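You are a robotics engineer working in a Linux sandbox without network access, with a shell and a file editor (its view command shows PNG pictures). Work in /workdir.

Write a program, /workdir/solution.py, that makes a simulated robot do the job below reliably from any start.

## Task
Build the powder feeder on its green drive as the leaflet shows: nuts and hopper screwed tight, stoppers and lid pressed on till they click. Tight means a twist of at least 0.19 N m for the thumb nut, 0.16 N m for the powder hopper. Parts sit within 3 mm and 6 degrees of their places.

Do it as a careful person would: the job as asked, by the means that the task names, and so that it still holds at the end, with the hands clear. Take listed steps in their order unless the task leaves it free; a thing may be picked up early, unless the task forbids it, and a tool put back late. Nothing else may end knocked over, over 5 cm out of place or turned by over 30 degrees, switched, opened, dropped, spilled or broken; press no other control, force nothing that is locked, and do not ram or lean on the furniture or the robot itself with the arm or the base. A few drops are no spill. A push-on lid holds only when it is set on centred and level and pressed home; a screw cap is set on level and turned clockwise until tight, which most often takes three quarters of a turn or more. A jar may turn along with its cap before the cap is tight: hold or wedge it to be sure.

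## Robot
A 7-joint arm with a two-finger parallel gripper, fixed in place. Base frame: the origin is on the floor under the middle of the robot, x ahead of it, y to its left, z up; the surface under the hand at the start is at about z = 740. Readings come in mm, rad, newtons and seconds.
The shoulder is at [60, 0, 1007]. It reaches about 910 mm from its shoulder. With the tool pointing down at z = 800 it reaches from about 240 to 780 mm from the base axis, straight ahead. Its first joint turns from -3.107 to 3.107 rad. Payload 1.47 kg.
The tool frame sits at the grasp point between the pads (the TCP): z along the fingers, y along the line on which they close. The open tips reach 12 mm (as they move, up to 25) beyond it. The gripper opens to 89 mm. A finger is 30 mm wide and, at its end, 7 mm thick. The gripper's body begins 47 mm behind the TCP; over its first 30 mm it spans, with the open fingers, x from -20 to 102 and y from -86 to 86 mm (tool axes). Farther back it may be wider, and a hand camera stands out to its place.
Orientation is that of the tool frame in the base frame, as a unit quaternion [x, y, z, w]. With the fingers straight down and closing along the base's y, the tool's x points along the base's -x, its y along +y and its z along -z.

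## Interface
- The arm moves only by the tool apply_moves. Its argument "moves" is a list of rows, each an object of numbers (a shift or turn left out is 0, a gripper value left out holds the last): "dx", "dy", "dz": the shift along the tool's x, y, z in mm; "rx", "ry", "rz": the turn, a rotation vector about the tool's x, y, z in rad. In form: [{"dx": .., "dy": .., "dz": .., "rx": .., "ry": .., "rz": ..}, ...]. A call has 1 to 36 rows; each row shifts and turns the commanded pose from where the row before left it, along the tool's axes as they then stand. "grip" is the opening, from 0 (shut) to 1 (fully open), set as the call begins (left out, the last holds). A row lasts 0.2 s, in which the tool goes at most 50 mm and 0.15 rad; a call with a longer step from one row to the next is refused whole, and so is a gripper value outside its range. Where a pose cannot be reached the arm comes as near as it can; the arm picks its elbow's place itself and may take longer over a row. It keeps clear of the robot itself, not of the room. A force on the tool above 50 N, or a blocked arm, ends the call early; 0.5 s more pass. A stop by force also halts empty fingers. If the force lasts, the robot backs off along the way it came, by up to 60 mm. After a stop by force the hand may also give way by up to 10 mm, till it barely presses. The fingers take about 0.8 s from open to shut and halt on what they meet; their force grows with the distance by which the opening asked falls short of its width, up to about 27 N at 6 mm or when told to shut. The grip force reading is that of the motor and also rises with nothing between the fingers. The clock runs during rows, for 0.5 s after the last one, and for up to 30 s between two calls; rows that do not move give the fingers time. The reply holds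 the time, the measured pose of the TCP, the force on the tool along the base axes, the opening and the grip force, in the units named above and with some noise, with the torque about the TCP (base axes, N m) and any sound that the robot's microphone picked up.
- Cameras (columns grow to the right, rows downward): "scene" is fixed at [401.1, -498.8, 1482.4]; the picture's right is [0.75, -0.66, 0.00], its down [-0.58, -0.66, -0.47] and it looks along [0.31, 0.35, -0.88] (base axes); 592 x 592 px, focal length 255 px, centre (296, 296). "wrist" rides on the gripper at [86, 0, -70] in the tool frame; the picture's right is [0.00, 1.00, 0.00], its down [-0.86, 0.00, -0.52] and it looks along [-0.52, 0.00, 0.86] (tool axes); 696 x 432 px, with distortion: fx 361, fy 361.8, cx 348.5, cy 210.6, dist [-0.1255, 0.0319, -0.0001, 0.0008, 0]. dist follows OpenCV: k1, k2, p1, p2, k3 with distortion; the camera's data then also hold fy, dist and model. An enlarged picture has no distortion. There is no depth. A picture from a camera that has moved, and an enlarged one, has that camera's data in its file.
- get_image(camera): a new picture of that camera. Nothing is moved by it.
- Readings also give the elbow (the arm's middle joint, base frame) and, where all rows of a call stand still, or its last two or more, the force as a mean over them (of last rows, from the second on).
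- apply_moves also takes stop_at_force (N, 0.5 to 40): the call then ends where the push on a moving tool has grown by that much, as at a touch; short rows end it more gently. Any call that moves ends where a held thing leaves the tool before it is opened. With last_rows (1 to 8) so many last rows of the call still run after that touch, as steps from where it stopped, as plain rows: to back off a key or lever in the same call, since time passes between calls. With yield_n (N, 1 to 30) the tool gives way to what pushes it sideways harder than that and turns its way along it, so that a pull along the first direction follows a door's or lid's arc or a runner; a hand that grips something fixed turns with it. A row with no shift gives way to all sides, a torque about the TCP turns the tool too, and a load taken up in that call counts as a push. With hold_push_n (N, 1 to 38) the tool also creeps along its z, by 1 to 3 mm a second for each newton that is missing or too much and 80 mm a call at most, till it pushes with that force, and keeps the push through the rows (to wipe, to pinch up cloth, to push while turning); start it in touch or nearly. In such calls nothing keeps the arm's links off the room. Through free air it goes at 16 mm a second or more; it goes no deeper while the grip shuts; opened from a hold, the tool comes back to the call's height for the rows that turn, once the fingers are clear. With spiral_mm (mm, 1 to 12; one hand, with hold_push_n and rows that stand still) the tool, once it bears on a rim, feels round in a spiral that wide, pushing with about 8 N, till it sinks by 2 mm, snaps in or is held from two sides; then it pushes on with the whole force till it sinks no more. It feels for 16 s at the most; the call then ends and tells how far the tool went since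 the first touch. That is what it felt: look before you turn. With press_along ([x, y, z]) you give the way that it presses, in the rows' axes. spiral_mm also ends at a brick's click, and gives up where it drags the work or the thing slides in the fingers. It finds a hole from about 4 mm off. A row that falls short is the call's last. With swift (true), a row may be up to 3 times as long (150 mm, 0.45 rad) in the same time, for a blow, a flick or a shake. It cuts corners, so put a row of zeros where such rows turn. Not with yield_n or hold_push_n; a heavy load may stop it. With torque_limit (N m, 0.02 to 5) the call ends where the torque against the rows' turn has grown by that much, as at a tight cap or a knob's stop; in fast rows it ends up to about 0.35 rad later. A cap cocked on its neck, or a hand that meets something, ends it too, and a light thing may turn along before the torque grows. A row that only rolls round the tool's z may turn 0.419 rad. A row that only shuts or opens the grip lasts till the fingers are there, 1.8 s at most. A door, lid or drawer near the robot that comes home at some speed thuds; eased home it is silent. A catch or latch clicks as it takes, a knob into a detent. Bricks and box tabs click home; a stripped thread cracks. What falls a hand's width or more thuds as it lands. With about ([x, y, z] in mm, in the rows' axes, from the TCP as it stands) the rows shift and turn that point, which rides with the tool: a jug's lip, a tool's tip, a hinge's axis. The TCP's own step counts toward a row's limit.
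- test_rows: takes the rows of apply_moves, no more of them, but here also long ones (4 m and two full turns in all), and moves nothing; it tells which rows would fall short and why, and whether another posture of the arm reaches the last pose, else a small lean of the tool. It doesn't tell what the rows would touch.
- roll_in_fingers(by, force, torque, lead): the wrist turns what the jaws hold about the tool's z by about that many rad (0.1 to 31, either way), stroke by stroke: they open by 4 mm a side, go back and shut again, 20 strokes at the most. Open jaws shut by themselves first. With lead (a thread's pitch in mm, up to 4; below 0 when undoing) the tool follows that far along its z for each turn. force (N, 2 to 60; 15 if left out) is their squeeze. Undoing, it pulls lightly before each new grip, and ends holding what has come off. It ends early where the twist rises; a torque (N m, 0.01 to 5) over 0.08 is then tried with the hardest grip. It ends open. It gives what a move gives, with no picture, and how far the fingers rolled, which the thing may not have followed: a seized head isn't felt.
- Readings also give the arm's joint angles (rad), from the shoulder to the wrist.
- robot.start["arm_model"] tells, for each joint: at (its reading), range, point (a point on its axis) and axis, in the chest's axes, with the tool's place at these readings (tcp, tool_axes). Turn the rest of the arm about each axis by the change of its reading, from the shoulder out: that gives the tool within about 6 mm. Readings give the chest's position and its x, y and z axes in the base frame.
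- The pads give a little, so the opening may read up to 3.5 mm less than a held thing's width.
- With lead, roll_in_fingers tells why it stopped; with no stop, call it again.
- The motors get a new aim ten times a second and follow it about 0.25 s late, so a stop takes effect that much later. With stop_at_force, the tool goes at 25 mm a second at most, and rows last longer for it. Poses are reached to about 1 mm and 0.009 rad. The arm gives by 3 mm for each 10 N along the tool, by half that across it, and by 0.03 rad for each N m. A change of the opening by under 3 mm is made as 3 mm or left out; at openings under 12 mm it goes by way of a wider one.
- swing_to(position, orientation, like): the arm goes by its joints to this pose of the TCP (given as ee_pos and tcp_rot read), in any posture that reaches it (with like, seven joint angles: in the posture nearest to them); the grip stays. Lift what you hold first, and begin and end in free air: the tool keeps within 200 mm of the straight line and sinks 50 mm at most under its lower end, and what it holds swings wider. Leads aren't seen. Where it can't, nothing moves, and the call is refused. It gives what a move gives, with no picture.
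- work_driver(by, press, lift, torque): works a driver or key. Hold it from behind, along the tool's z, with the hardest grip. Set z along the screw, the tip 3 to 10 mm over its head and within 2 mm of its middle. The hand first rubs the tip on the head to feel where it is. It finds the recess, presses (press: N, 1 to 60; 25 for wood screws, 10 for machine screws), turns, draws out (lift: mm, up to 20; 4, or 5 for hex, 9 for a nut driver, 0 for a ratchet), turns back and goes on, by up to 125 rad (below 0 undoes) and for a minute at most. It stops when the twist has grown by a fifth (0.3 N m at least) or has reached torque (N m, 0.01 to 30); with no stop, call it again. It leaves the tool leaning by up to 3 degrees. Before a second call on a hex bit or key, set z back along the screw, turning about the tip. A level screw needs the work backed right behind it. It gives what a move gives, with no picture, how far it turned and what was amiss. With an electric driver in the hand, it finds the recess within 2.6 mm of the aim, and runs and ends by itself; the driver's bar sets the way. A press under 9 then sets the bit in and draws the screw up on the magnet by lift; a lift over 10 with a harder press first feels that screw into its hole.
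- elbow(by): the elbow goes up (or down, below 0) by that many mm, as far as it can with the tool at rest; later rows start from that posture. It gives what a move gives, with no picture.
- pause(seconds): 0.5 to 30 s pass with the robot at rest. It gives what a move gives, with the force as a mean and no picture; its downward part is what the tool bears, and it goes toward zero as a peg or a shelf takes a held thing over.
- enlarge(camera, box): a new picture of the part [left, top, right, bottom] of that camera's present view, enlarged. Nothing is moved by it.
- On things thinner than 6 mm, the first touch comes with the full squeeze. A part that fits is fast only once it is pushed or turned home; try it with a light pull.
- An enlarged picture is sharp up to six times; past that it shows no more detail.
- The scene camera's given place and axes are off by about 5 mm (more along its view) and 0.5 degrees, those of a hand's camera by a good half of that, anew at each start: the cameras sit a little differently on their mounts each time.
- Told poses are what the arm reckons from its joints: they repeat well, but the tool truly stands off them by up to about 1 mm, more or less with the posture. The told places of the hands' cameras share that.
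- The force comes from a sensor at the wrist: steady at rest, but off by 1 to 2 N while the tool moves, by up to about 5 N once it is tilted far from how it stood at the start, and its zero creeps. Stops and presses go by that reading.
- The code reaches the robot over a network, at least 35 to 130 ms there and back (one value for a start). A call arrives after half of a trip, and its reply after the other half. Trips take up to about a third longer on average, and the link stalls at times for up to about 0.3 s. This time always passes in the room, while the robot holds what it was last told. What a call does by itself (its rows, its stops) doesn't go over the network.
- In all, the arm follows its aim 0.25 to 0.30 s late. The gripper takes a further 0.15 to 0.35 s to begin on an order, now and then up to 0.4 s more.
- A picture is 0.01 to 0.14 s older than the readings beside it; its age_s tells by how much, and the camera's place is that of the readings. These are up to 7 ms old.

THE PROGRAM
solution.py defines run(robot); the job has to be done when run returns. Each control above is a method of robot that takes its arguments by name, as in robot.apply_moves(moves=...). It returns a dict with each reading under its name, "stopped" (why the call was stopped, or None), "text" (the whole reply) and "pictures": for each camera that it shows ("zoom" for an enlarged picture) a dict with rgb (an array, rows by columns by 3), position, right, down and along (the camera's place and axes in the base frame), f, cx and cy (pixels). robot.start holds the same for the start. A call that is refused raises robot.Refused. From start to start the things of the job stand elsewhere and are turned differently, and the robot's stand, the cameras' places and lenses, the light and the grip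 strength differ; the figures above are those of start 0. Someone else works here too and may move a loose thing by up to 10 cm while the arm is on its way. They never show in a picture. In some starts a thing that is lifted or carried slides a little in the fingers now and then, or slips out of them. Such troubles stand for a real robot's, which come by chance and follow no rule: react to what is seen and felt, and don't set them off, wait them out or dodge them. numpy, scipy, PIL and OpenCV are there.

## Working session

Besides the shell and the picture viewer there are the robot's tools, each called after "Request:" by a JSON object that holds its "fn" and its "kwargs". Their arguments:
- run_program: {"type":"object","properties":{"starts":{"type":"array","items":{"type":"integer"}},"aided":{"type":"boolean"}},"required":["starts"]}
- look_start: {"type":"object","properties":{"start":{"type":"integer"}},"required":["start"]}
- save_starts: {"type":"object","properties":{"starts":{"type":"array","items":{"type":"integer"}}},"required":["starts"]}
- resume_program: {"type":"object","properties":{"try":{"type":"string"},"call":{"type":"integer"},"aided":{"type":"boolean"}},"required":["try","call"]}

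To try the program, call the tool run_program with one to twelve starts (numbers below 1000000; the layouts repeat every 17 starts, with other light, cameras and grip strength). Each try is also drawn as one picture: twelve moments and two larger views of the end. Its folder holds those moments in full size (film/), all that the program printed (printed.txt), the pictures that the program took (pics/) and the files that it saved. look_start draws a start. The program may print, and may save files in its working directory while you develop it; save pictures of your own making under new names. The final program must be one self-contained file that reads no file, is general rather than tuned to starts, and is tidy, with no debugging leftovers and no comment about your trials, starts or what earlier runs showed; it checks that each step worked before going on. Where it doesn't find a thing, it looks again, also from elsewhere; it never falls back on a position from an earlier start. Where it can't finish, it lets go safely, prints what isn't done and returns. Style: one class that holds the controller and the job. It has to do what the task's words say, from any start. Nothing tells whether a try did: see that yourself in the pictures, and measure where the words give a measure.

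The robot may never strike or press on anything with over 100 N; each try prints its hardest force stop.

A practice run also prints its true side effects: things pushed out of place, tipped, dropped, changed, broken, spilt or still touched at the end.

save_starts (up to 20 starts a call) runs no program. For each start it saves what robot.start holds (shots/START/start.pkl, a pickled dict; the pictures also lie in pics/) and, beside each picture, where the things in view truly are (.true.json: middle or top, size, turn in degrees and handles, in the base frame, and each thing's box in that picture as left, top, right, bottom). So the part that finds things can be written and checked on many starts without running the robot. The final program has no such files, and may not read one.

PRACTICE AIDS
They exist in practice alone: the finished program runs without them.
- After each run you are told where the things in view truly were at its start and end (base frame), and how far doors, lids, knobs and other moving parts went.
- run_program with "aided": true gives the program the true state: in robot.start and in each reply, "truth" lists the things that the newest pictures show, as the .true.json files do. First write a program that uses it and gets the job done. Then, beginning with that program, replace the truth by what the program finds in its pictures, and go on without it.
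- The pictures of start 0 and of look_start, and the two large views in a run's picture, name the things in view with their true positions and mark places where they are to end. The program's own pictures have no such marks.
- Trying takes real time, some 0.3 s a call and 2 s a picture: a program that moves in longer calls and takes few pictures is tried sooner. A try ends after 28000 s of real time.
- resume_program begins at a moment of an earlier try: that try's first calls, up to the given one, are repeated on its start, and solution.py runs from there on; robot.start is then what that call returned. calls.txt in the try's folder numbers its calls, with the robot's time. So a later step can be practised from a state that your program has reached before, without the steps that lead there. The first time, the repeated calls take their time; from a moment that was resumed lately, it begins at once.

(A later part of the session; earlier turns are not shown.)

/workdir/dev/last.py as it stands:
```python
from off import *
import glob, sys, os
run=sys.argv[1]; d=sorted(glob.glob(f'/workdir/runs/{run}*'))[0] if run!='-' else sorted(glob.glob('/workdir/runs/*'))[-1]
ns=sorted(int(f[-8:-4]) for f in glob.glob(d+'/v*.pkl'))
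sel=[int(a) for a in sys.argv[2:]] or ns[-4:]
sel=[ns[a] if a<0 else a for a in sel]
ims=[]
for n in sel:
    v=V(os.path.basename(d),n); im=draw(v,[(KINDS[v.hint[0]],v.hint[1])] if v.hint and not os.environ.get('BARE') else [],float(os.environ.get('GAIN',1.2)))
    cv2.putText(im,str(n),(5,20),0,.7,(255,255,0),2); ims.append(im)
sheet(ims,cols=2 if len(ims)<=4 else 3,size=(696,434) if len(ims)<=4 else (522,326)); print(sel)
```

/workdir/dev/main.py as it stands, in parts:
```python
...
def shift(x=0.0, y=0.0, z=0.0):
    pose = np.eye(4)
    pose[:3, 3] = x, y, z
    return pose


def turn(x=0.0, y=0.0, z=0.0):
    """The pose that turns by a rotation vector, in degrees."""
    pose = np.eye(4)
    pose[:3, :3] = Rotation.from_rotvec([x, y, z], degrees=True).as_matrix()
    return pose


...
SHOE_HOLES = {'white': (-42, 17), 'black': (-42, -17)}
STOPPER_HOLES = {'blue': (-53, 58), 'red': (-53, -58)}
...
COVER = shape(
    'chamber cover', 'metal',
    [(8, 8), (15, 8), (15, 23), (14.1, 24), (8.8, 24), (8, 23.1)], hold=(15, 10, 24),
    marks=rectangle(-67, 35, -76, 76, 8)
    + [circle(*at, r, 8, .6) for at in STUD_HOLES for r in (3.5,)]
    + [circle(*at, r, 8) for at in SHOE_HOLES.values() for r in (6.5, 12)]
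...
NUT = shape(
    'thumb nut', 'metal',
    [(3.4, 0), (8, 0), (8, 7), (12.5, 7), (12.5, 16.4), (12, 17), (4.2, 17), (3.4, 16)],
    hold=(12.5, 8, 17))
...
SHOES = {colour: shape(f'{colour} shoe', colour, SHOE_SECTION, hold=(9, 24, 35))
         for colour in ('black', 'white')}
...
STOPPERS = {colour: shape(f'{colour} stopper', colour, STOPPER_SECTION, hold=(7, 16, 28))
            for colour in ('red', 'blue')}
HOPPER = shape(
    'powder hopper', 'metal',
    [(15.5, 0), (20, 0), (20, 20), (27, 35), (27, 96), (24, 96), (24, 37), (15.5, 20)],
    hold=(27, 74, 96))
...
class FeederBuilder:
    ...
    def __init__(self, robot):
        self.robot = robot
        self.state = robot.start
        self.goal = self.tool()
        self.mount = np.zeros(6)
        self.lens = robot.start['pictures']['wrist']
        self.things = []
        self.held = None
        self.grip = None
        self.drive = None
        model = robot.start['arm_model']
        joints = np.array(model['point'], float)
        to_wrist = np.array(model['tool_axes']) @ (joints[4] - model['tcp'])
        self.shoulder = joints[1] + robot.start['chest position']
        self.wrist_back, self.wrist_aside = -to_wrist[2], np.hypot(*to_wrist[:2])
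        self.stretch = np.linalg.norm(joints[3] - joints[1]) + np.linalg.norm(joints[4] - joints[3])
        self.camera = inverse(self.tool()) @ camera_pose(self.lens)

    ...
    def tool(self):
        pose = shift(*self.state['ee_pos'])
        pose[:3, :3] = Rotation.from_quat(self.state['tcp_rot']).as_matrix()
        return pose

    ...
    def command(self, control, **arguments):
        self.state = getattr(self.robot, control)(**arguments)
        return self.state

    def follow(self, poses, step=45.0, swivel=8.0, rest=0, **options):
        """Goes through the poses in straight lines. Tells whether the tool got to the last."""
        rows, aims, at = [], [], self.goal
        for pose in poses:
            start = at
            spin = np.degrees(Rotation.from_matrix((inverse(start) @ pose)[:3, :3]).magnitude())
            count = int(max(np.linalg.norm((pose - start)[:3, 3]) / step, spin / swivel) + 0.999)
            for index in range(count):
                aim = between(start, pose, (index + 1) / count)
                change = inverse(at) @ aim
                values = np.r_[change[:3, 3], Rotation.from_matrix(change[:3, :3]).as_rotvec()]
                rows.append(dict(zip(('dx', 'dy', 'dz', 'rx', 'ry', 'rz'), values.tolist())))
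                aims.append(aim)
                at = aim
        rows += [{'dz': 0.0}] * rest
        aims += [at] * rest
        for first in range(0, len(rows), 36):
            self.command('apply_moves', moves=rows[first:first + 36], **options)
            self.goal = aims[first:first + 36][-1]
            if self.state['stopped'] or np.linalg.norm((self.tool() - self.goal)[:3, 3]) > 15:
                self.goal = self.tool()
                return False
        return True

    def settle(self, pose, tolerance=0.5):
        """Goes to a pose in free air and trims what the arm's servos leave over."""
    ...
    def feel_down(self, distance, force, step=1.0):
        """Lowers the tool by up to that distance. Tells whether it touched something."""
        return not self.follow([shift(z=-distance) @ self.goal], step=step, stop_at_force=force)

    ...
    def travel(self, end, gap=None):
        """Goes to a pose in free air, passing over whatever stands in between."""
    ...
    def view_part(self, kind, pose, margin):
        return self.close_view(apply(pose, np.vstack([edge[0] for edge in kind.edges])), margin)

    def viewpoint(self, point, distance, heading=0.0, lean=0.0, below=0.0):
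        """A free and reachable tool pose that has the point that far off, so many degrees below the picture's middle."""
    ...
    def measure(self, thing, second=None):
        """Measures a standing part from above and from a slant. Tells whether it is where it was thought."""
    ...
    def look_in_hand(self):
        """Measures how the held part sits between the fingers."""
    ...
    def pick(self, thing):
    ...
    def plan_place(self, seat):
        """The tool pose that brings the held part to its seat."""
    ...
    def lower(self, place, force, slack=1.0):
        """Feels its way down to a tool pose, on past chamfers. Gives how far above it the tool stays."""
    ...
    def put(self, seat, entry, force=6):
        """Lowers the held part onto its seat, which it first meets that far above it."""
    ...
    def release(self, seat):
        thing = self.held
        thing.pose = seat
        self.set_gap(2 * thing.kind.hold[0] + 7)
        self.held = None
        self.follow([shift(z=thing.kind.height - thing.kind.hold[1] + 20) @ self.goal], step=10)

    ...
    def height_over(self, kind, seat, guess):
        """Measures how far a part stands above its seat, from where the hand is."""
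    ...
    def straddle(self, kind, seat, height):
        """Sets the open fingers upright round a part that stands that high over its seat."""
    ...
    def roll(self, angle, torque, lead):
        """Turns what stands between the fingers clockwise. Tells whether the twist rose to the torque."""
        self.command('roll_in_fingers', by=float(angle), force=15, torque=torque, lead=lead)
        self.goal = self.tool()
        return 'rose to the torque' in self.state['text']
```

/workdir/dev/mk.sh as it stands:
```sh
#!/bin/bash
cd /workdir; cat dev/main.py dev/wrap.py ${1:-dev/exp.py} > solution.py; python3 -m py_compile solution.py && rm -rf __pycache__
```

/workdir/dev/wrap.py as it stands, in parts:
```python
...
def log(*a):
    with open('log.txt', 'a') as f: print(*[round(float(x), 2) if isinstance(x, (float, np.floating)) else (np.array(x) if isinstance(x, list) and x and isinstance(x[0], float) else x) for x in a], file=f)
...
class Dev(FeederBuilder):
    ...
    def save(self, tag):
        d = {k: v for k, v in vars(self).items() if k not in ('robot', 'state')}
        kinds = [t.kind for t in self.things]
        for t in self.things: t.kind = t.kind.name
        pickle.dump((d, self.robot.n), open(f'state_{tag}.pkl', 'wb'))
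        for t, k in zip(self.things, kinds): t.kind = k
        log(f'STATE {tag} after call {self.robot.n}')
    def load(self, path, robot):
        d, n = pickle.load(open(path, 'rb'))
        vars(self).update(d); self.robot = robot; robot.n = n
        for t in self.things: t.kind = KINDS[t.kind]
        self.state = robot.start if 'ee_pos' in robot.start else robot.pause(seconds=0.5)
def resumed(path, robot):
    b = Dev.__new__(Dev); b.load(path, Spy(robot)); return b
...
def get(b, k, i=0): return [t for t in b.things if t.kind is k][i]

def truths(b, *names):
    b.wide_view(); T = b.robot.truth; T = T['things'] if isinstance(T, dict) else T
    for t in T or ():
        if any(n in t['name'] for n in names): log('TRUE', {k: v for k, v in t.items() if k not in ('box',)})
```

View /workdir/pics/a.png

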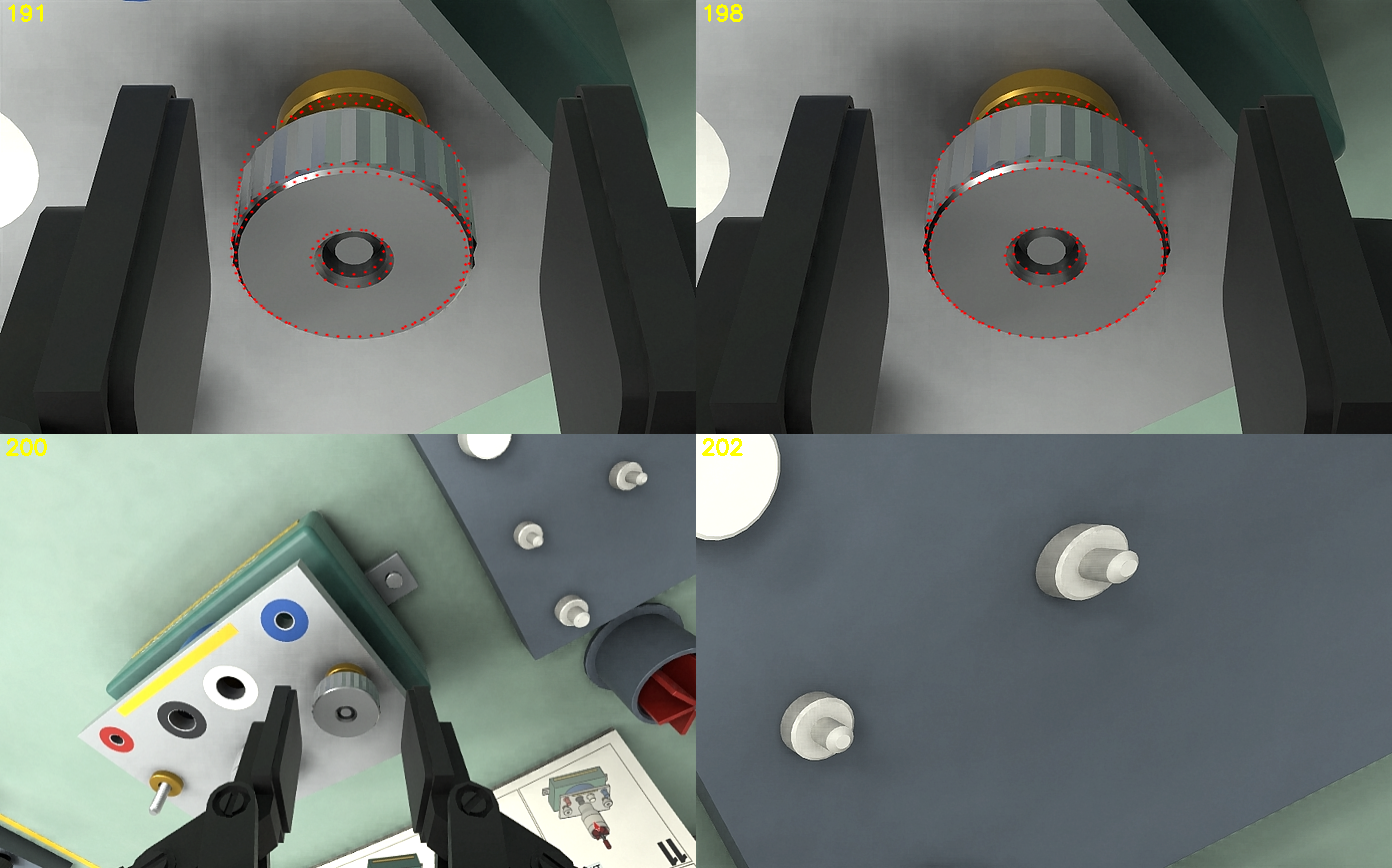

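```bash
cd /workdir && grep -E '^  #' runs/016_start0/log.txt | sed -e 's/ F \[.*gap/ gap/; s/mean force.*//' | cut -c1-260; grep -E '^  #' runs/015_start0/log.txt | grep roll | sed -e 's/.*q3/q3/' ; python3 -c "
import pickle;s=pickle.load(open('shots/0/start.pkl','rb'));print(s['arm_model']['range'])"
```

```text
  #178 roll_in_fingers {'by': 18.85, 'force': 15, 'torque': 0.1, 'lead': 1.0} t 342.1 [649.3 -19.9 855.1] gap 37.5 q3/7 -0.68 2.9 
  #179  {'moves': 24} t 343.8 [649.5 -18.8 855.3] gap 37.5 q3/7 -1.72 3.06 out of reach, approached as far as the arm can: row 5 (row 5: joint 7 at its end (1 is at the shoulder); short by 0.0 mm and 0.087 rad)
  #180  {'moves': 2} t 344.8 [649.1 -19.3 854.9] gap 37.5 q3/7 -1.71 3.06 
  #181  {'moves': 3} t 346.0 [649.1 -19.3 854.8] gap 37.5 q3/7 -1.71 3.06 
  #182  {'moves': 3} t 347.2 [648.6 -18.7 854.9] gap 37.5 q3/7 -1.73 3.06 
  #183  {'moves': 3} t 348.4 [648.5 -17.5 855. ] gap 37.5 q3/7 -1.75 3.06 
  #185 roll_in_fingers {'by': 16.93, 'force': 15, 'torque': 0.1, 'lead': 1.0} t 409.9 [649.6 -19.9 851.4] gap 37.5 q3/7 -0.93 3.0 
  #186  {'moves': 24} t 411.3 [649.8 -18.1 851.4] gap 37.5 q3/7 -1.73 3.06 out of reach, approached as far as the arm can: row 4 (row 4: joint 7 at its end (1 is at the shoulder); short by 0.0 mm and 0.122 rad)
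  #187  {'moves': 2} t 412.3 [649.3 -19.3 851.6] gap 37.5 q3/7 -1.73 3.06 
  #188  {'moves': 3} t 413.5 [649.3 -19.4 851.6] gap 37.5 q3/7 -1.73 3.06 
  #189  {'moves': 3} t 414.7 [649.1 -17.8 851.4] gap 37.5 q3/7 -1.75 3.06 
  #190  {'moves': 3} t 415.9 [649.7 -16.7 850.8] gap 37.5 q3/7 -1.77 3.06 
  #192 roll_in_fingers {'by': 2.75, 'force': 15, 'torque': 0.1, 'lead': 1.0} t 440.1 [650.1 -19.6 849.7] gap 38.1 q3/7 -1.43 2.72 
  #193  {'moves': 24} t 441.5 [649.8 -19.6 849.4] gap 38.1 q3/7 -1.74 3.07 out of reach, approached as far as the arm can: row 4 (row 4: joint 7 at its end (1 is at the shoulder); short by 0.0 mm and 0.087 rad)
  #194  {'moves': 2} t 442.5 [650.  -19.3 849.7] gap 38.1 q3/7 -1.74 3.07 
  #195  {'moves': 3} t 443.7 [650.  -19.3 850.1] gap 38.1 q3/7 -1.76 3.06 
  #196  {'moves': 3} t 444.9 [650.6 -19.  850.5] gap 38.1 q3/7 -1.78 3.07 
  #197  {'moves': 3} t 446.1 [650.6 -18.9 850.5] gap 38.1 q3/7 -1.78 3.07 
  #199  {'moves': 1} t 447.1 [650.7 -17.7 860.9] gap 38.1 q3/7 -1.79 3.06 out of reach, approached as far as the arm can: row 1 (row 1: joint 7 at its end (1 is at the shoulder); short by 19.0 mm and 0.0 rad)
  #201  {'moves': 23, 'grip': 0.42} t 448.2 [650.7 -16.3 875.3] gap 38.1 q3/7 -1.86 3.06 out of reach, approached as far as the arm can: row 2 (row 2: joint 7 at its end (1 is at the shoulder); short by 11.0 mm and 0.122 rad)
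q3/7 -0.68 2.34 mean force: [0.01, 0.01, 0.27] | fingers rolled: 12.008 | strokes: 5
q3/7 -0.43 1.87 mean force: [0.21, 0.14, 0.61] | fingers rolled: 12.008 | strokes: 5
q3/7 -0.28 1.37 mean force: [0.02, 0.28, 0.22] | fingers rolled: 12.008 | strokes: 5
q3/7 -0.39 1.98 mean force: [0.42, 0.15, 0.53] | fingers rolled: 4.014 | strokes: 4 | stopped: the twist at the wrist rose to the torque asked for
[[-3.05433, 3.05433], [-2.02458, 2.05949], [-3.05433, 3.05433], [-0.05236, 3.15905], [-3.05433, 3.05433], [-1.65806, 3.10669], [-3.05433, 3.05433]]
```

```bash
cd /workdir && python3 - <<'E'
s=open('dev/main.py').read()
s=s.replace("""            if self.state['stopped'] or np.linalg.norm((self.tool() - self.goal)[:3, 3]) > 15:
""","""            if self.state['stopped'] or 'out of reach' in self.state['text']:
""")
s=s.replace('''        self.goal = self.tool()
        return 'rose to the torque' in self.state['text']
''','''        tight = 'rose to the torque' in self.state['text']
        self.unwind()
        return tight

    def unwind(self):
        """Rolls the open hand back to the middle of its range, and raises the elbow again."""
        self.goal = self.tool()
        wound = np.degrees(self.state['joint angles'][6])
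        self.follow([self.goal @ turn(z=-wound * share) for share in (0.5, 1)], swivel=16)
        self.raise_elbow()

    def raise_elbow(self):
        if abs(self.state['joint angles'][2]) > 0.45:
            self.command('elbow', by=150)
            self.goal = self.tool()
''')
open('dev/main.py','w').write(s)
E
cat > dev/exp.py <<'E'
def run(robot):
    b = resumed('/workdir/runs/015_start0/state_onstud.pkl', robot); b.robot.n = 192
    D = b.drive.pose; A = D @ shift(0, 61, 38); B = D @ shift(0, -61, 38)
    t = b.held; b.held = None; t.pose = A; b.unwind()
    b.straddle(NUT, A, .8); h = b.height_over(NUT, A, .8)
    b.follow([shift(z=30) @ b.goal])
    t = get(b, NUT, 1); b.pick(t)
    place = b.plan_place(B)
    b.travel(shift(z=32) @ place); b.look_in_hand(); place = b.plan_place(B)
    b.settle(shift(z=19) @ place)
    left = b.lower(place, 5); log('left', left)
    h = b.height_over(NUT, B, 6.4); b.held = None; t.pose = B
    for i in range(5):
        tight = b.roll(22, 0.24, 1.0)
        b.straddle(NUT, B, max(h - 3.5, 0)); h = b.height_over(NUT, B, max(h - 3.5, 0))
        if tight: break
    b.follow([shift(z=30) @ b.goal]); truths(b, 'nut', 'cover', 'brass w')
    for S in (A, B):
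        b.straddle(NUT, S, 0); b.roll(19, 0.24, 1.0); b.straddle(NUT, S, 0); b.height_over(NUT, S, 0)
        b.follow([shift(z=30) @ b.goal])
    b.travel(b.viewpoint(D[:3, 3], 300, lean=15), 88); truths(b, 'nut', 'cover', 'brass w')
    b.save('nuts')
E
dev/mk.sh
```

```text
(no output)
```

Request:
{"fn": "resume_program", "kwargs": {"try": "016_start0", "call": 192, "aided": true}}

```text
start 0: the program ran to its end; ended at 700 s after 64 calls; force stops 0; side effects: none; picture: runs/017_start0/film.png
truly, at the start (base frame, mm): white thrust washer middle [712.0, 85.0, 771.0], turned 90.0 degrees; metering disc middle [776.0, -376.0, 748.0], turned 104.0 degrees; chamber ring middle [716.0, -252.0, 753.0], turned 110.0 degrees; chamber cover middle [575.0, -285.0, 752.0], turned -81.0 degrees; brass washer middle [660.0, 80.0, 771.0], turned 90.0 degrees; spreader shoe middle [608.0, 80.0, 760.0], turned 90.0 degrees; suction shoe middle [608.0, 130.0, 760.0], turned 90.0 degrees; stirrer middle [785.0, 120.0, 795.0], turned 90.0 degrees; thumb nut middle [702.0, 187.0, 770.0], turned 90.0 degrees; thumb nut middle [655.0, 199.0, 770.0], turned 98.0 degrees; gas stopper middle [608.0, 180.0, 768.0], turned 90.0 degrees; outlet stopper middle [608.0, 230.0, 768.0], turned 90.0 degrees; powder hopper middle [550.0, -454.0, 788.0], turned -87.0 degrees; hopper lid middle [891.0, 184.0, 757.0], turned 69.0 degrees
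truly, at the end (base frame, mm): metering disc middle [650.0, -80.0, 796.0], turned 123.0 degrees; chamber ring middle [651.0, -80.0, 793.0], turned 101.0 degrees; chamber cover middle [651.0, -80.0, 818.0], turned -90.0 degrees; brass washer middle [650.0, -140.0, 816.0], turned 49.0 degrees; spreader shoe middle [608.0, 80.0, 760.0], turned 90.0 degrees; suction shoe middle [608.0, 130.0, 760.0], turned 90.0 degrees; stirrer middle [785.0, 120.0, 795.0], turned 90.0 degrees; thumb nut middle [650.0, -19.0, 826.0], turned 46.0 degrees; thumb nut middle [650.0, -141.0, 826.0], turned -44.0 degrees; gas stopper middle [608.0, 180.0, 768.0], turned 90.0 degrees; outlet stopper middle [608.0, 230.0, 768.0], turned 90.0 degrees; powder hopper middle [550.0, -454.0, 788.0], turned -87.0 degrees; hopper lid middle [891.0, 184.0, 757.0], turned 69.0 degrees; feeder leaflet middle [963.0, -111.0, 873.0], turned -86.0 degrees
```

```bash
cd /workdir; grep -vE '^  #[0-9]+  \{|in hand|pic' $(ls -d runs/* | tail -1)/log.txt | sed -e 's/ F \[.*gap/ gap/; s/mean force[^|]*//' | cut -c1-250
```

```text
  #194 elbow {'by': 150} t 444.4 [649.7 -19.3 850.8] gap 38.1 q3/7 -0.17 0.56 out of reach, approached as far as the arm can: row 1
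height thumb nut [-0.13  0.3  -0.08] [0.   0.15 0.06] 0.67 0.21
first thumb nut [655.11 198.22 761.43] 0.93
second thumb nut [654.83 198.37 760.91] [655.04 198.32 761.15] 0.0 0.68 0.17
grasp [655.04 198.32 793.64] 18.43 0.0
left 6.35
height thumb nut [-0.52  0.11  5.3 ] [0.   0.01 5.85] 0.67 0.01
  (real s 59.07 )
  #222 roll_in_fingers {'by': 22.0, 'force': 15, 'torque': 0.24, 'lead': 1.0} t 546.1 [ 649.9 -142.1  854.1] gap 37.5 q3/7 -0.63 2.85 | fingers rolled: 18.85 | strokes: 7
height thumb nut [0.1  0.1  2.64] [0.01 0.06 2.56] 0.63 0.08
  (real s 66.58 )
  #227 roll_in_fingers {'by': 22.0, 'force': 15, 'torque': 0.24, 'lead': 1.0} t 615.9 [ 649.4 -141.8  850.8] gap 37.5 q3/7 -0.64 2.88 | fingers rolled: 18.85 | strokes: 7
height thumb nut [ 0.25  0.18 -0.37] [ 0.03  0.12 -0.57] 0.67 0.17
  (real s 40.25 )
  #232 roll_in_fingers {'by': 22.0, 'force': 15, 'torque': 0.24, 'lead': 1.0} t 649.3 [ 650.  -141.8  850.3] gap 37.5 q3/7 -0.12 0.24 | fingers rolled: 3.176 | strokes: 4 | stopped: the twist at the wrist rose to the torque asked for
height thumb nut [ 0.15  0.27 -0.55] [ 0.03  0.14 -0.63] 0.63 0.21
TRUE {'name': 'chamber cover', 'centre': [651.0, -80.0, 818.0], 'size': [152.0, 102.0, 24.0], 'yaw': -90.0, 'tilt': 0, 'foot_top_z': [806.0, 830.0]}
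TRUE {'name': 'brass washer', 'centre': [650.0, -19.0, 816.0], 'size': [18.0, 17.0, 4.0], 'yaw': 77.0, 'tilt': 0, 'foot_top_z': [814.0, 818.0]}
TRUE {'name': 'brass washer', 'centre': [650.0, -140.0, 816.0], 'size': [18.0, 17.0, 4.0], 'yaw': 49.0, 'tilt': 0, 'foot_top_z': [814.0, 818.0]}
TRUE {'name': 'thumb nut', 'centre': [650.0, -19.0, 826.0], 'size': [25.0, 25.0, 17.0], 'yaw': 103.0, 'tilt': 0, 'foot_top_z': [818.0, 835.0]}
TRUE {'name': 'thumb nut', 'centre': [650.0, -141.0, 826.0], 'size': [25.0, 25.0, 17.0], 'yaw': -44.0, 'tilt': 0, 'foot_top_z': [818.0, 835.0]}
TRUE {'name': 'knurled nut', 'centre': [664.0, -511.0, 766.0], 'size': [30.0, 30.0, 16.0], 'yaw': 90.0, 'tilt': 0, 'foot_top_z': [758.0, 774.0]}
  (real s 26.65 )
  #241 roll_in_fingers {'by': 19.0, 'force': 15, 'torque': 0.24, 'lead': 1.0} t 673.7 [650.2 -19.7 851. ] gap 37.5 q3/7 0.01 -0.04 | fingers rolled: 0.82 | strokes: 2 | stopped: the twist at the wrist rose to the torque asked for
height thumb nut [-0.29  0.19 -0.68] [ 0.    0.09 -0.38] 0.67 0.13
  (real s 17.18 )
  #249 roll_in_fingers {'by': 19.0, 'force': 15, 'torque': 0.24, 'lead': 1.0} t 694.2 [ 649.2 -141.4  850.4] gap 37.5 q3/7 -0.12 0.25 | fingers rolled: 0.017 | strokes: 2 | stopped: the twist at the wrist rose to the torque asked for
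height thumb nut [ 0.1   0.33 -0.59] [ 0.04  0.17 -0.61] 0.67 0.25
TRUE {'name': 'chamber cover', 'centre': [651.0, -80.0, 818.0], 'size': [152.0, 102.0, 24.0], 'yaw': -90.0, 'tilt': 0, 'foot_top_z': [806.0, 830.0]}
TRUE {'name': 'brass washer', 'centre': [650.0, -140.0, 816.0], 'size': [18.0, 17.0, 4.0], 'yaw': 49.0, 'tilt': 0, 'foot_top_z': [814.0, 818.0]}
TRUE {'name': 'thumb nut', 'centre': [650.0, -19.0, 826.0], 'size': [25.0, 25.0, 17.0], 'yaw': 46.0, 'tilt': 0, 'foot_top_z': [818.0, 835.0]}
TRUE {'name': 'thumb nut', 'centre': [650.0, -141.0, 826.0], 'size': [25.0, 25.0, 17.0], 'yaw': -44.0, 'tilt': 0, 'foot_top_z': [818.0, 835.0]}
STATE nuts after call 256
```

```bash
cd /workdir && cat > dev/exp.py <<'E'
def run(robot):
    b = resumed('/workdir/runs/017_start0/state_nuts.pkl', robot)
    D = b.drive.pose; C = get(b, COVER).pose
    for c in ('black', 'white'):
        t = get(b, SHOES[c]); seat = C @ shift(*SHOE_HOLES[c], 8 - 21.5)
        if not b.pick(t): return
        left = b.put(seat, 22)
        if left > 5: return
        b.release(seat @ shift(z=left)); b.measure(t)
    truths(b, 'shoe'); b.save('shoes')
    for c in ('red', 'blue'):
        t = get(b, STOPPERS[c]); seat = C @ shift(*STOPPER_HOLES[c], 8 - 14)
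        if not b.pick(t): return
        place = b.plan_place(seat); b.travel(shift(z=29) @ place); b.look_in_hand(); place = b.plan_place(seat)
        b.settle(shift(z=17) @ place)
        log('left', b.lower(place, 4)); b.view_part(t.kind, b.tool() @ b.grip, 12)
        for f in (10, 18, 26):
            b.feel_down(14, f, step=1); log('left', b.tool()[2, 3] - place[2, 3]); b.view_part(t.kind, b.tool() @ b.grip, 12)
        b.release(b.tool() @ b.grip); b.measure(t)
    truths(b, 'stopper'); b.save('stoppers')
    t = get(b, HOPPER); b.pick(t); b.save('hopper')
E
dev/mk.sh
```

```text
(no output)
```

Request:
{"fn": "resume_program", "kwargs": {"try": "017_start0", "call": 256, "aided": true}}

```text
start 0: the program ran to its end; ended at 882 s after 123 calls; force stops 0; side effects: pf hopper is still touched; picture: runs/018_start0/film.png
truly, at the start (base frame, mm): white thrust washer middle [712.0, 85.0, 771.0], turned 90.0 degrees; metering disc middle [776.0, -376.0, 748.0], turned 104.0 degrees; chamber ring middle [716.0, -252.0, 753.0], turned 110.0 degrees; chamber cover middle [575.0, -285.0, 752.0], turned -81.0 degrees; brass washer middle [660.0, 80.0, 771.0], turned 90.0 degrees; spreader shoe middle [608.0, 80.0, 760.0], turned 90.0 degrees; suction shoe middle [608.0, 130.0, 760.0], turned 90.0 degrees; stirrer middle [785.0, 120.0, 795.0], turned 90.0 degrees; thumb nut middle [702.0, 187.0, 770.0], turned 90.0 degrees; thumb nut middle [655.0, 199.0, 770.0], turned 98.0 degrees; gas stopper middle [608.0, 180.0, 768.0], turned 90.0 degrees; outlet stopper middle [608.0, 230.0, 768.0], turned 90.0 degrees; powder hopper middle [550.0, -454.0, 788.0], turned -87.0 degrees; hopper lid middle [891.0, 184.0, 757.0], turned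 69.0 degrees
truly, at the end (base frame, mm): chamber ring middle [651.0, -80.0, 793.0], turned 101.0 degrees; chamber cover middle [651.0, -80.0, 818.0], turned -90.0 degrees; spreader shoe middle [625.0, -62.0, 812.0], turned 10.0 degrees; suction shoe middle [624.0, -96.0, 812.0], turned 80.0 degrees; stirrer middle [785.0, 120.0, 795.0], turned 90.0 degrees; thumb nut middle [650.0, -19.0, 826.0], turned 46.0 degrees; thumb nut middle [650.0, -141.0, 826.0], turned -44.0 degrees; outlet stopper middle [614.0, -138.0, 820.0], turned 61.0 degrees; powder hopper middle [551.0, -454.0, 819.0], turned -87.0 degrees; hopper lid middle [891.0, 184.0, 757.0], turned 69.0 degrees; locating pin middle [570.0, -511.0, 763.0], turned 90.0 degrees; brass bush middle [616.0, -511.0, 764.0], turned 90.0 degrees; locating pin middle [570.0, -557.0, 763.0], turned 90.0 degrees; brass bush middle [616.0, -557.0, 764.0], turned 90.0 degrees; knurled nut middle [664.0, -511.0, 766.0], turned 90.0 degrees; locating pin middle [570.0, -603.0, 763.0], turned 90.0 degrees
```

```bash
cd /workdir; dev/lg | grep -E '^[^ ]|stopp|sound|click|reach' | cut -c1-250
```

```text
first black shoe [607.71 129.16 741.65] 0.88
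second black shoe [607.56 129.14 741.68] [607.71 129.17 741.86] 0.0 0.68 0.05
grasp [607.71 129.17 790.31] 13.26 0.0
in hand black shoe [-1.66 0.37 0.79] [-0.5 -0.62 0. ] 0.57
in hand black shoe [-0.49 0.05 -0. ] [ 0. -0. -0.] 0.52
in hand black shoe [-1.35 0.1 0.52] [-0.15 -0.5 0. ] 0.78
in hand black shoe [-0.52 0.05 -0. ] [0. 0. 0.] 0.61
place [623.32 -97.88 841.14] 3.19 0.11
in hand black shoe [-1.28 0.09 0.49] [-0.21 -0.46 0. ] 0.82
in hand black shoe [-0.49 0.01 -0. ] [ 0. 0. -0.] 0.62
 #275 {28, 'stop_at_force': 6} [623.6 -97.5 842.8] F [ 0. -0.4 1.1] Mz 0.01 gap 17.6 stopped in row 28: TOUCH
 #276 {5, 'stop_at_force': 6} [623.8 -97.5 842.8] F [ 0.1 -0.5 1.1] Mz 0.01 gap 17.6 stopped in row 5: TOUCH
short by 1.66 [0.57 0.47 1.66]
first black shoe [623.72 -97.48 793.63] 0.9
second black shoe [623.85 -97.36 794.01] [623.76 -97.42 793.89] -0.13 0.65 0.1
first white shoe [607.74 79.08 742.05] 0.93
second white shoe [607.68 79.15 742.31] [607.77 79.12 742.38] 0.0 0.73 0.07
grasp [607.77 79.12 790.84] 8.21 0.0
in hand white shoe [-1.47 0.23 1.11] [-0.25 -0.65 0. ] 0.62
in hand white shoe [ 0.02 0.08 -0. ] [-0. 0. -0.] 0.48
in hand white shoe [-1.11 0.06 0.88] [-0.12 -0.48 0. ] 0.75
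in hand white shoe [ 0.07 0.02 -0. ] [-0. 0. -0.] 0.59
place [623.93 -64.44 840.41] -72.22 0.16
in hand white shoe [-1.27 -0. 1. ] [-0.08 -0.53 0. ] 0.77
in hand white shoe [ 0.05 -0.03 -0. ] [ 0. -0. -0.] 0.57
 #297 {28, 'stop_at_force': 6} [624.8 -63.9 842.7] F [ 0. -0.2 1. ] Mz 0.02 gap 17.6 stopped in row 28: TOUCH
 #298 {5, 'stop_at_force': 6} [624.8 -63.9 842.7] F [ 0. -0.2 0.8] Mz 0.02 gap 17.6 stopped in row 5: TOUCH
short by 2.29 [0.88 0.51 2.29]
first white shoe [624.59 -63.34 793.52] 0.81
second white shoe [624.43 -63.55 793.79] [624.61 -63.46 793.97] -0.13 0.7 0.18
TRUE {'name': 'spreader shoe', 'centre': [625.0, -62.0, 812.0], 'size': [18.0, 18.0, 35.0], 'yaw': 10.0, 'tilt': 0, 'foot_top_z': [795.0, 830.0]}
TRUE {'name': 'suction shoe', 'centre': [624.0, -96.0, 812.0], 'size': [18.0, 18.0, 35.0], 'yaw': 80.0, 'tilt': 0, 'foot_top_z': [795.0, 830.0]}
STATE shoes after call 305
first red stopper [607.91 229.07 752.8 ] 0.95
second red stopper [607.65 229.05 752.72] [607.89 229.11 753. ] 0.0 0.75 0.08
grasp [607.89 229.11 793.44] 22.69 0.0
in hand red stopper [-1.38 0.1 0.49] [-0.06 -0.99 0. ] 0.58
in hand red stopper [-0.37 0.06 -0. ] [0. 0. 0.] 0.47
in hand red stopper [-1.52 -0.02 0.61] [ 0.08 -1.06 0. ] 0.57
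in hand red stopper [-0.36 0. -0. ] [0. 0. 0.] 0.44
in hand red stopper [-1.67 0.16 0.82] [-0.32 -0.96 0. ] 0.56
in hand red stopper [-0.36 -0.01 0. ] [ 0. -0. -0.] 0.44
 #322 {20, 'stop_at_force': 4} [ 612.9 -139.1 846.5] F [ 0. -0.2 1.2] Mz 0.02 gap 14.0 stopped in row 15: TOUCH
 #323 {9, 'stop_at_force': 4} [ 612.8 -139. 846.5] F [ 0. -0.3 1.2] Mz 0.02 gap 14.0 stopped in row 5: TOUCH
left 6.41
 #325 {14, 'stop_at_force': 10} [ 613.1 -139. 846.5] F [ 0. -0.2 1.2] Mz 0.02 gap 14.0 stopped in row 8: TOUCH
left 6.41
 #327 {14, 'stop_at_force': 18} [ 613.1 -138.9 846.5] F [-0.2 -0.3 1.5] Mz 0.02 gap 14.0 stopped in row 12: TOUCH
left 6.41
left 4.71
first red stopper [ 613.25 -139.04 804.56] 0.9
second red stopper [ 613.24 -138.65 805.21] [ 613.36 -138.87 805.38] -30.07 0.73 0.29
first blue stopper [607.74 179. 752.5 ] 0.98
second blue stopper [607.46 178.94 752.67] [607.77 179.02 753.03] 0.0 0.75 0.11
grasp [607.77 179.02 793.46] 18.09 0.0
in hand blue stopper [-1.46 0. 0.86] [-0.16 -0.87 -0. ] 0.6
in hand blue stopper [-0.16 -0.06 -0. ] [-0. -0. -0.] 0.48
in hand blue stopper [-1.56 0.04 0.91] [-0.08 -0.99 -0. ] 0.55
in hand blue stopper [-0.15 -0.03 -0. ] [-0. -0. -0.] 0.41
in hand blue stopper [-1.46 0.04 0.81] [-0.05 -0.99 -0. ] 0.57
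in hand blue stopper [-0.15 0.02 -0. ] [-0. -0. 0.] 0.45
 #351 {20, 'stop_at_force': 4} [612.8 -22.8 846.4] F [0.1 0. 0.9] Mz 0.02 gap 14.0 stopped in row 15: TOUCH
 #352 {10, 'stop_at_force': 4} [612.4 -22.8 846.4] F [ 0.2 -0.2 0.9] Mz 0.02 gap 14.0 stopped in row 5: TOUCH
left 6.63
 #354 {14, 'stop_at_force': 10} [612.7 -22.8 846.4] F [-0.2 -0.2 1.4] Mz 0.02 gap 14.0 stopped in row 9: TOUCH
left 6.63
 #356 {14, 'stop_at_force': 18} [613.3 -22.8 846.4] F [-0.2 -0.3 1.3] Mz 0.02 gap 14.0 stopped in row 12: TOUCH
left 6.63
left 5.03
first blue stopper [613.46 -23.09 804.77] 0.86
second blue stopper [613.38 -22.88 805.58] [613.54 -22.99 805.72] -10.04 0.7 0.19
TRUE {'name': 'gas stopper', 'centre': [614.0, -22.0, 820.0], 'size': [14.0, 14.0, 28.0], 'yaw': 81.0, 'tilt': 0, 'foot_top_z': [807.0, 834.0]}
TRUE {'name': 'outlet stopper', 'centre': [614.0, -138.0, 820.0], 'size': [14.0, 14.0, 28.0], 'yaw': 61.0, 'tilt': 0, 'foot_top_z': [806.0, 834.0]}
STATE stoppers after call 366
first powder hopper [ 549.16 -455.1 738.73] 0.66
second powder hopper [ 549.47 -454.48 738.69] [ 549.38 -454.85 738.91] 0.0 0.81 0.47
grasp [ 549.38 -454.85 834.48] -42.92 0.0
in hand powder hopper [-1.22 0.2 0.68] [-0.39 -0.34 -0. ] 0.85
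in hand powder hopper [ 0.05 -0.45 -0. ] [ 0. 0. -0.] 0.57
in hand powder hopper [-1.2 0.59 0.67] [-0.36 -0.33 -0. ] 0.87
in hand powder hopper [ 0.02 -0.04 -0. ] [ 0. 0. -0.] 0.6
STATE hopper after call 379
```

```bash
cd /workdir && grep -E '#(329|358|33[0-2]) ' runs/018_start0/log.txt | cut -c1-250; ls runs/018_start0/v*.pkl | sed 's/.*v0//; s/.pkl//' | tr '\n' ' '; GAIN=1.4 BARE=1 dev/py dev/last.py - 272 318 324 330 336 379 377 369 305
```

```text
  #329  {'moves': 14, 'stop_at_force': 26} t 814.1 [ 613.6 -139.   844.8] F [-7.9  2.6 20.8] Mz 0.01 gap 14.0 q3/7 -0.08 -0.15 heard: snap
  #331  {'moves': 4, 'grip': 0.24} t 816.4 [ 613.9 -139.5  844.8] F [ 0.2 -0.5  0.4] Mz 0.02 gap 20.8 q3/7 -0.08 -0.15 mean force: [-0.22, -0.24, 0.58]
  #332  {'moves': 4} t 817.8 [ 612.4 -138.9  864.4] F [ 0.  -0.5  0.2] Mz 0.02 gap 20.8 q3/7 -0.09 -0.15 
  #358  {'moves': 14, 'stop_at_force': 26} t 855.7 [613.3 -22.6 844.8] F [-8.2  0.7 21.7] Mz 0.01 gap 14.0 q3/7 0.02 -0.17 heard: snap
258 260 266 268 270 280 282 284 286 291 293 295 302 304 305 307 309 314 316 318 324 326 328 330 334 336 338 340 345 347 349 353 355 357 359 363 365 366 368 370 377 379 Traceback (most recent call last):
  File "/workdir/dev/last.py", line 9, in <module>
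    v=V(os.path.basename(d),n); im=draw(v,[(KINDS[v.hint[0]],v.hint[1])] if v.hint and not os.environ.get('BARE') else [],float(os.environ.get('GAIN',1.2)))
  File "/workdir/dev/off.py", line 10, in V
    v = Record(**pickle.load(open(f,'rb')))
                             ~~~~^^^^^^^^
FileNotFoundError: [Errno 2] No such file or directory: '/workdir/runs/018_start0/v0272.pkl'
```

```bash
cd /workdir && GAIN=1.5 BARE=1 dev/py dev/last.py - 270 293 318 324 330 336 377 379 366
```

```text
[270, 293, 318, 324, 330, 336, 377, 379, 366]
```

View /workdir/pics/a.png

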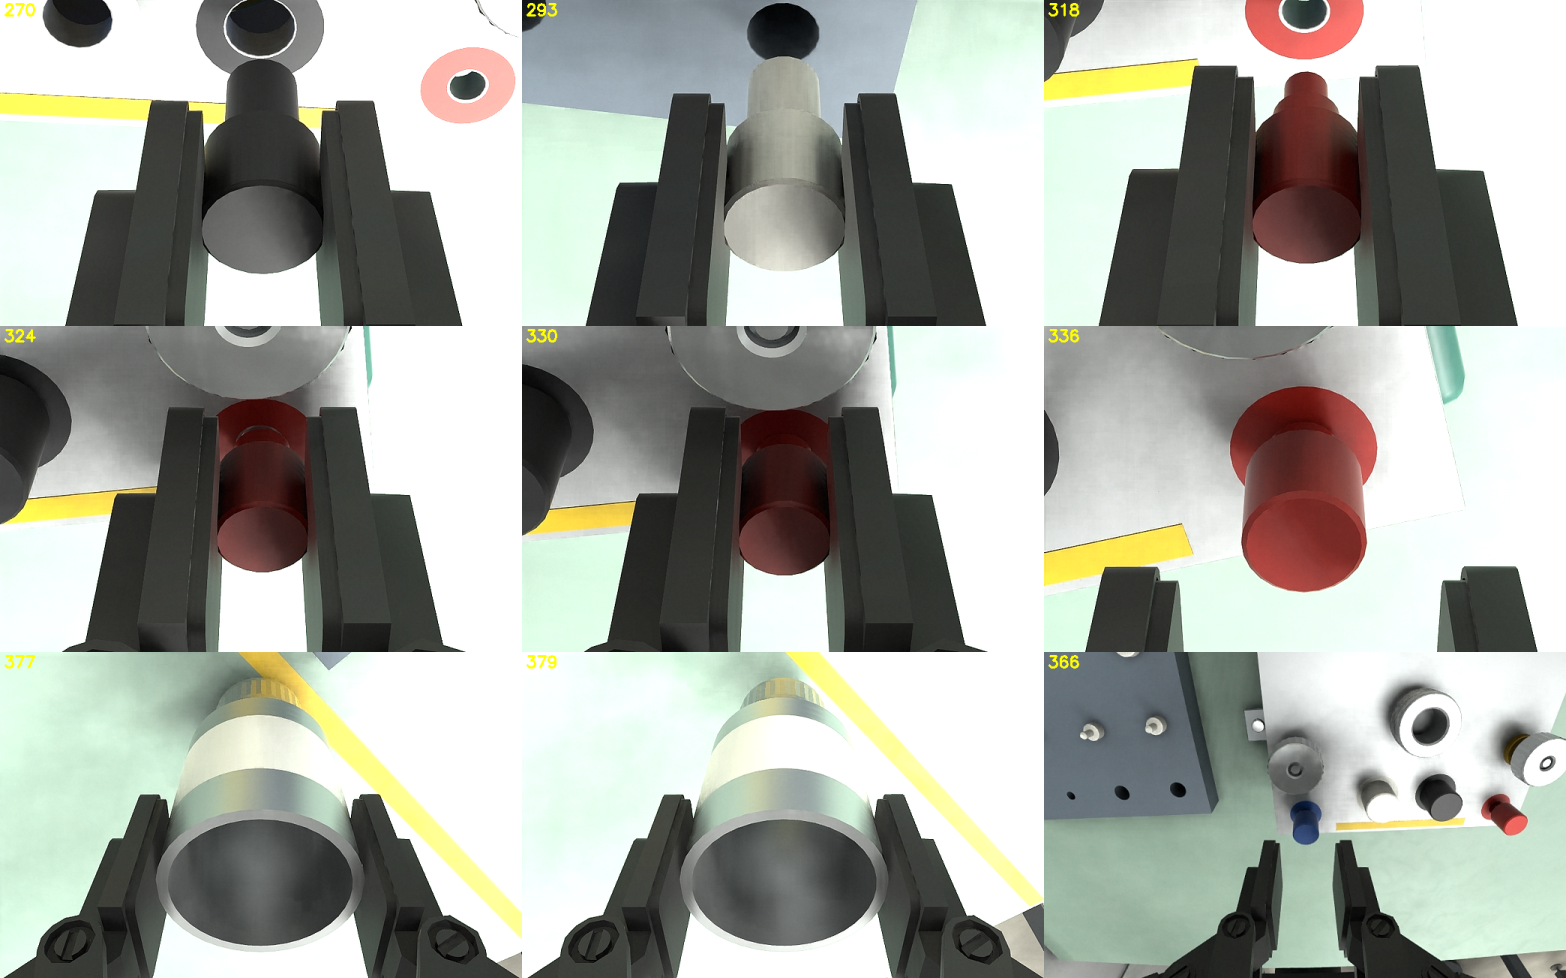

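```bash
cd /workdir; python3 -c "
import cv2,numpy as np
ims=[cv2.resize(cv2.imread(f'runs/004_start0/pics/{n:03d}_zoom.png'),(696,434)) for n in (8,9,10,11)]
cv2.imwrite('pics/a.png',np.vstack([np.hstack(ims[:2]),np.hstack(ims[2:])]))"
```

```text
(no output)
```

View /workdir/pics/a.png

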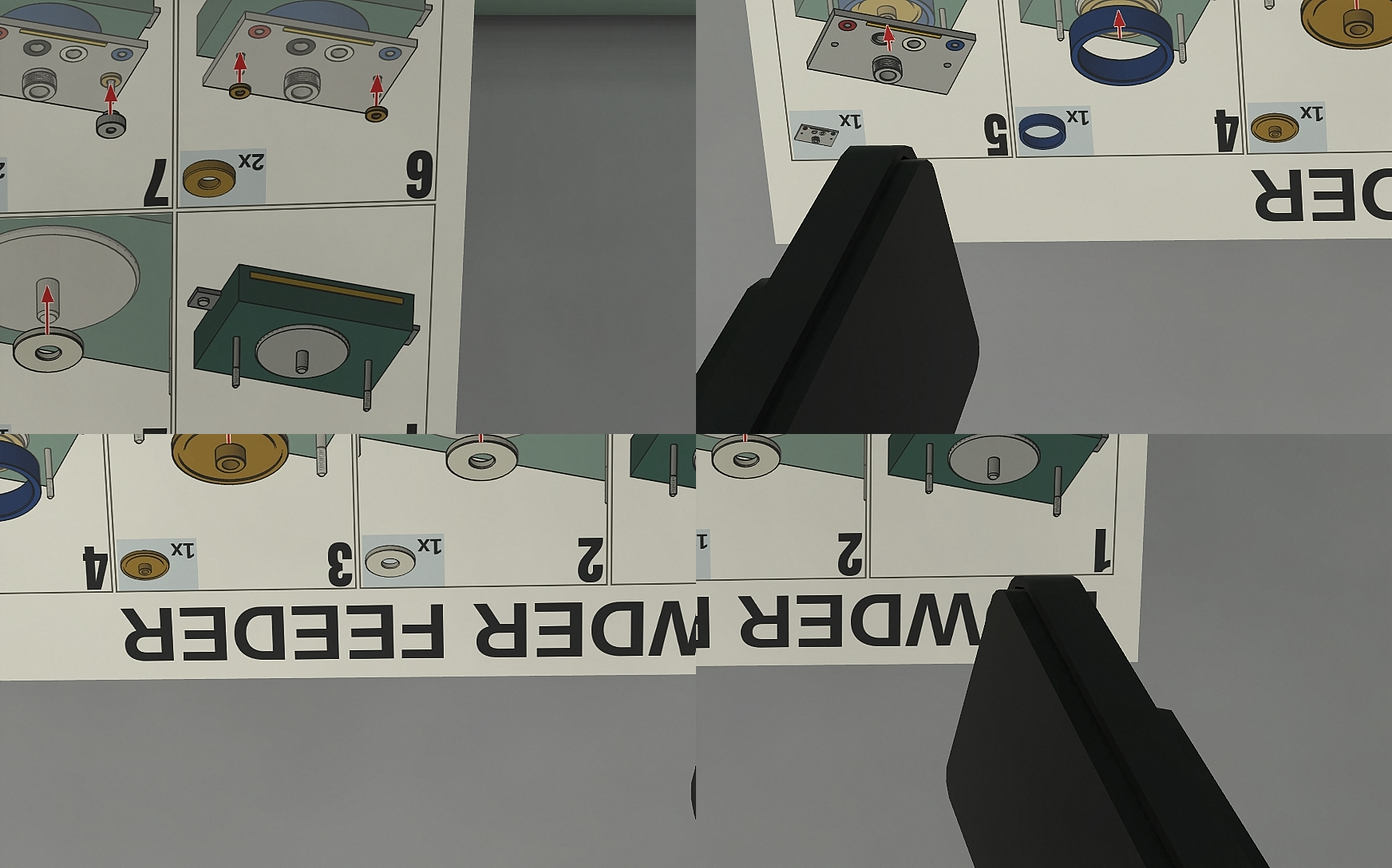

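```bash
cd /workdir && python3 -c "
import cv2,numpy as np
ims=[cv2.resize(cv2.imread(f'runs/004_start0/pics/{n:03d}_zoom.png'),(696,434))[::-1,::-1] for n in (5,4,3,6)]
cv2.imwrite('pics/a.png',np.vstack([np.hstack(ims[:2]),np.hstack(ims[2:])]))"
```

```text
(no output)
```

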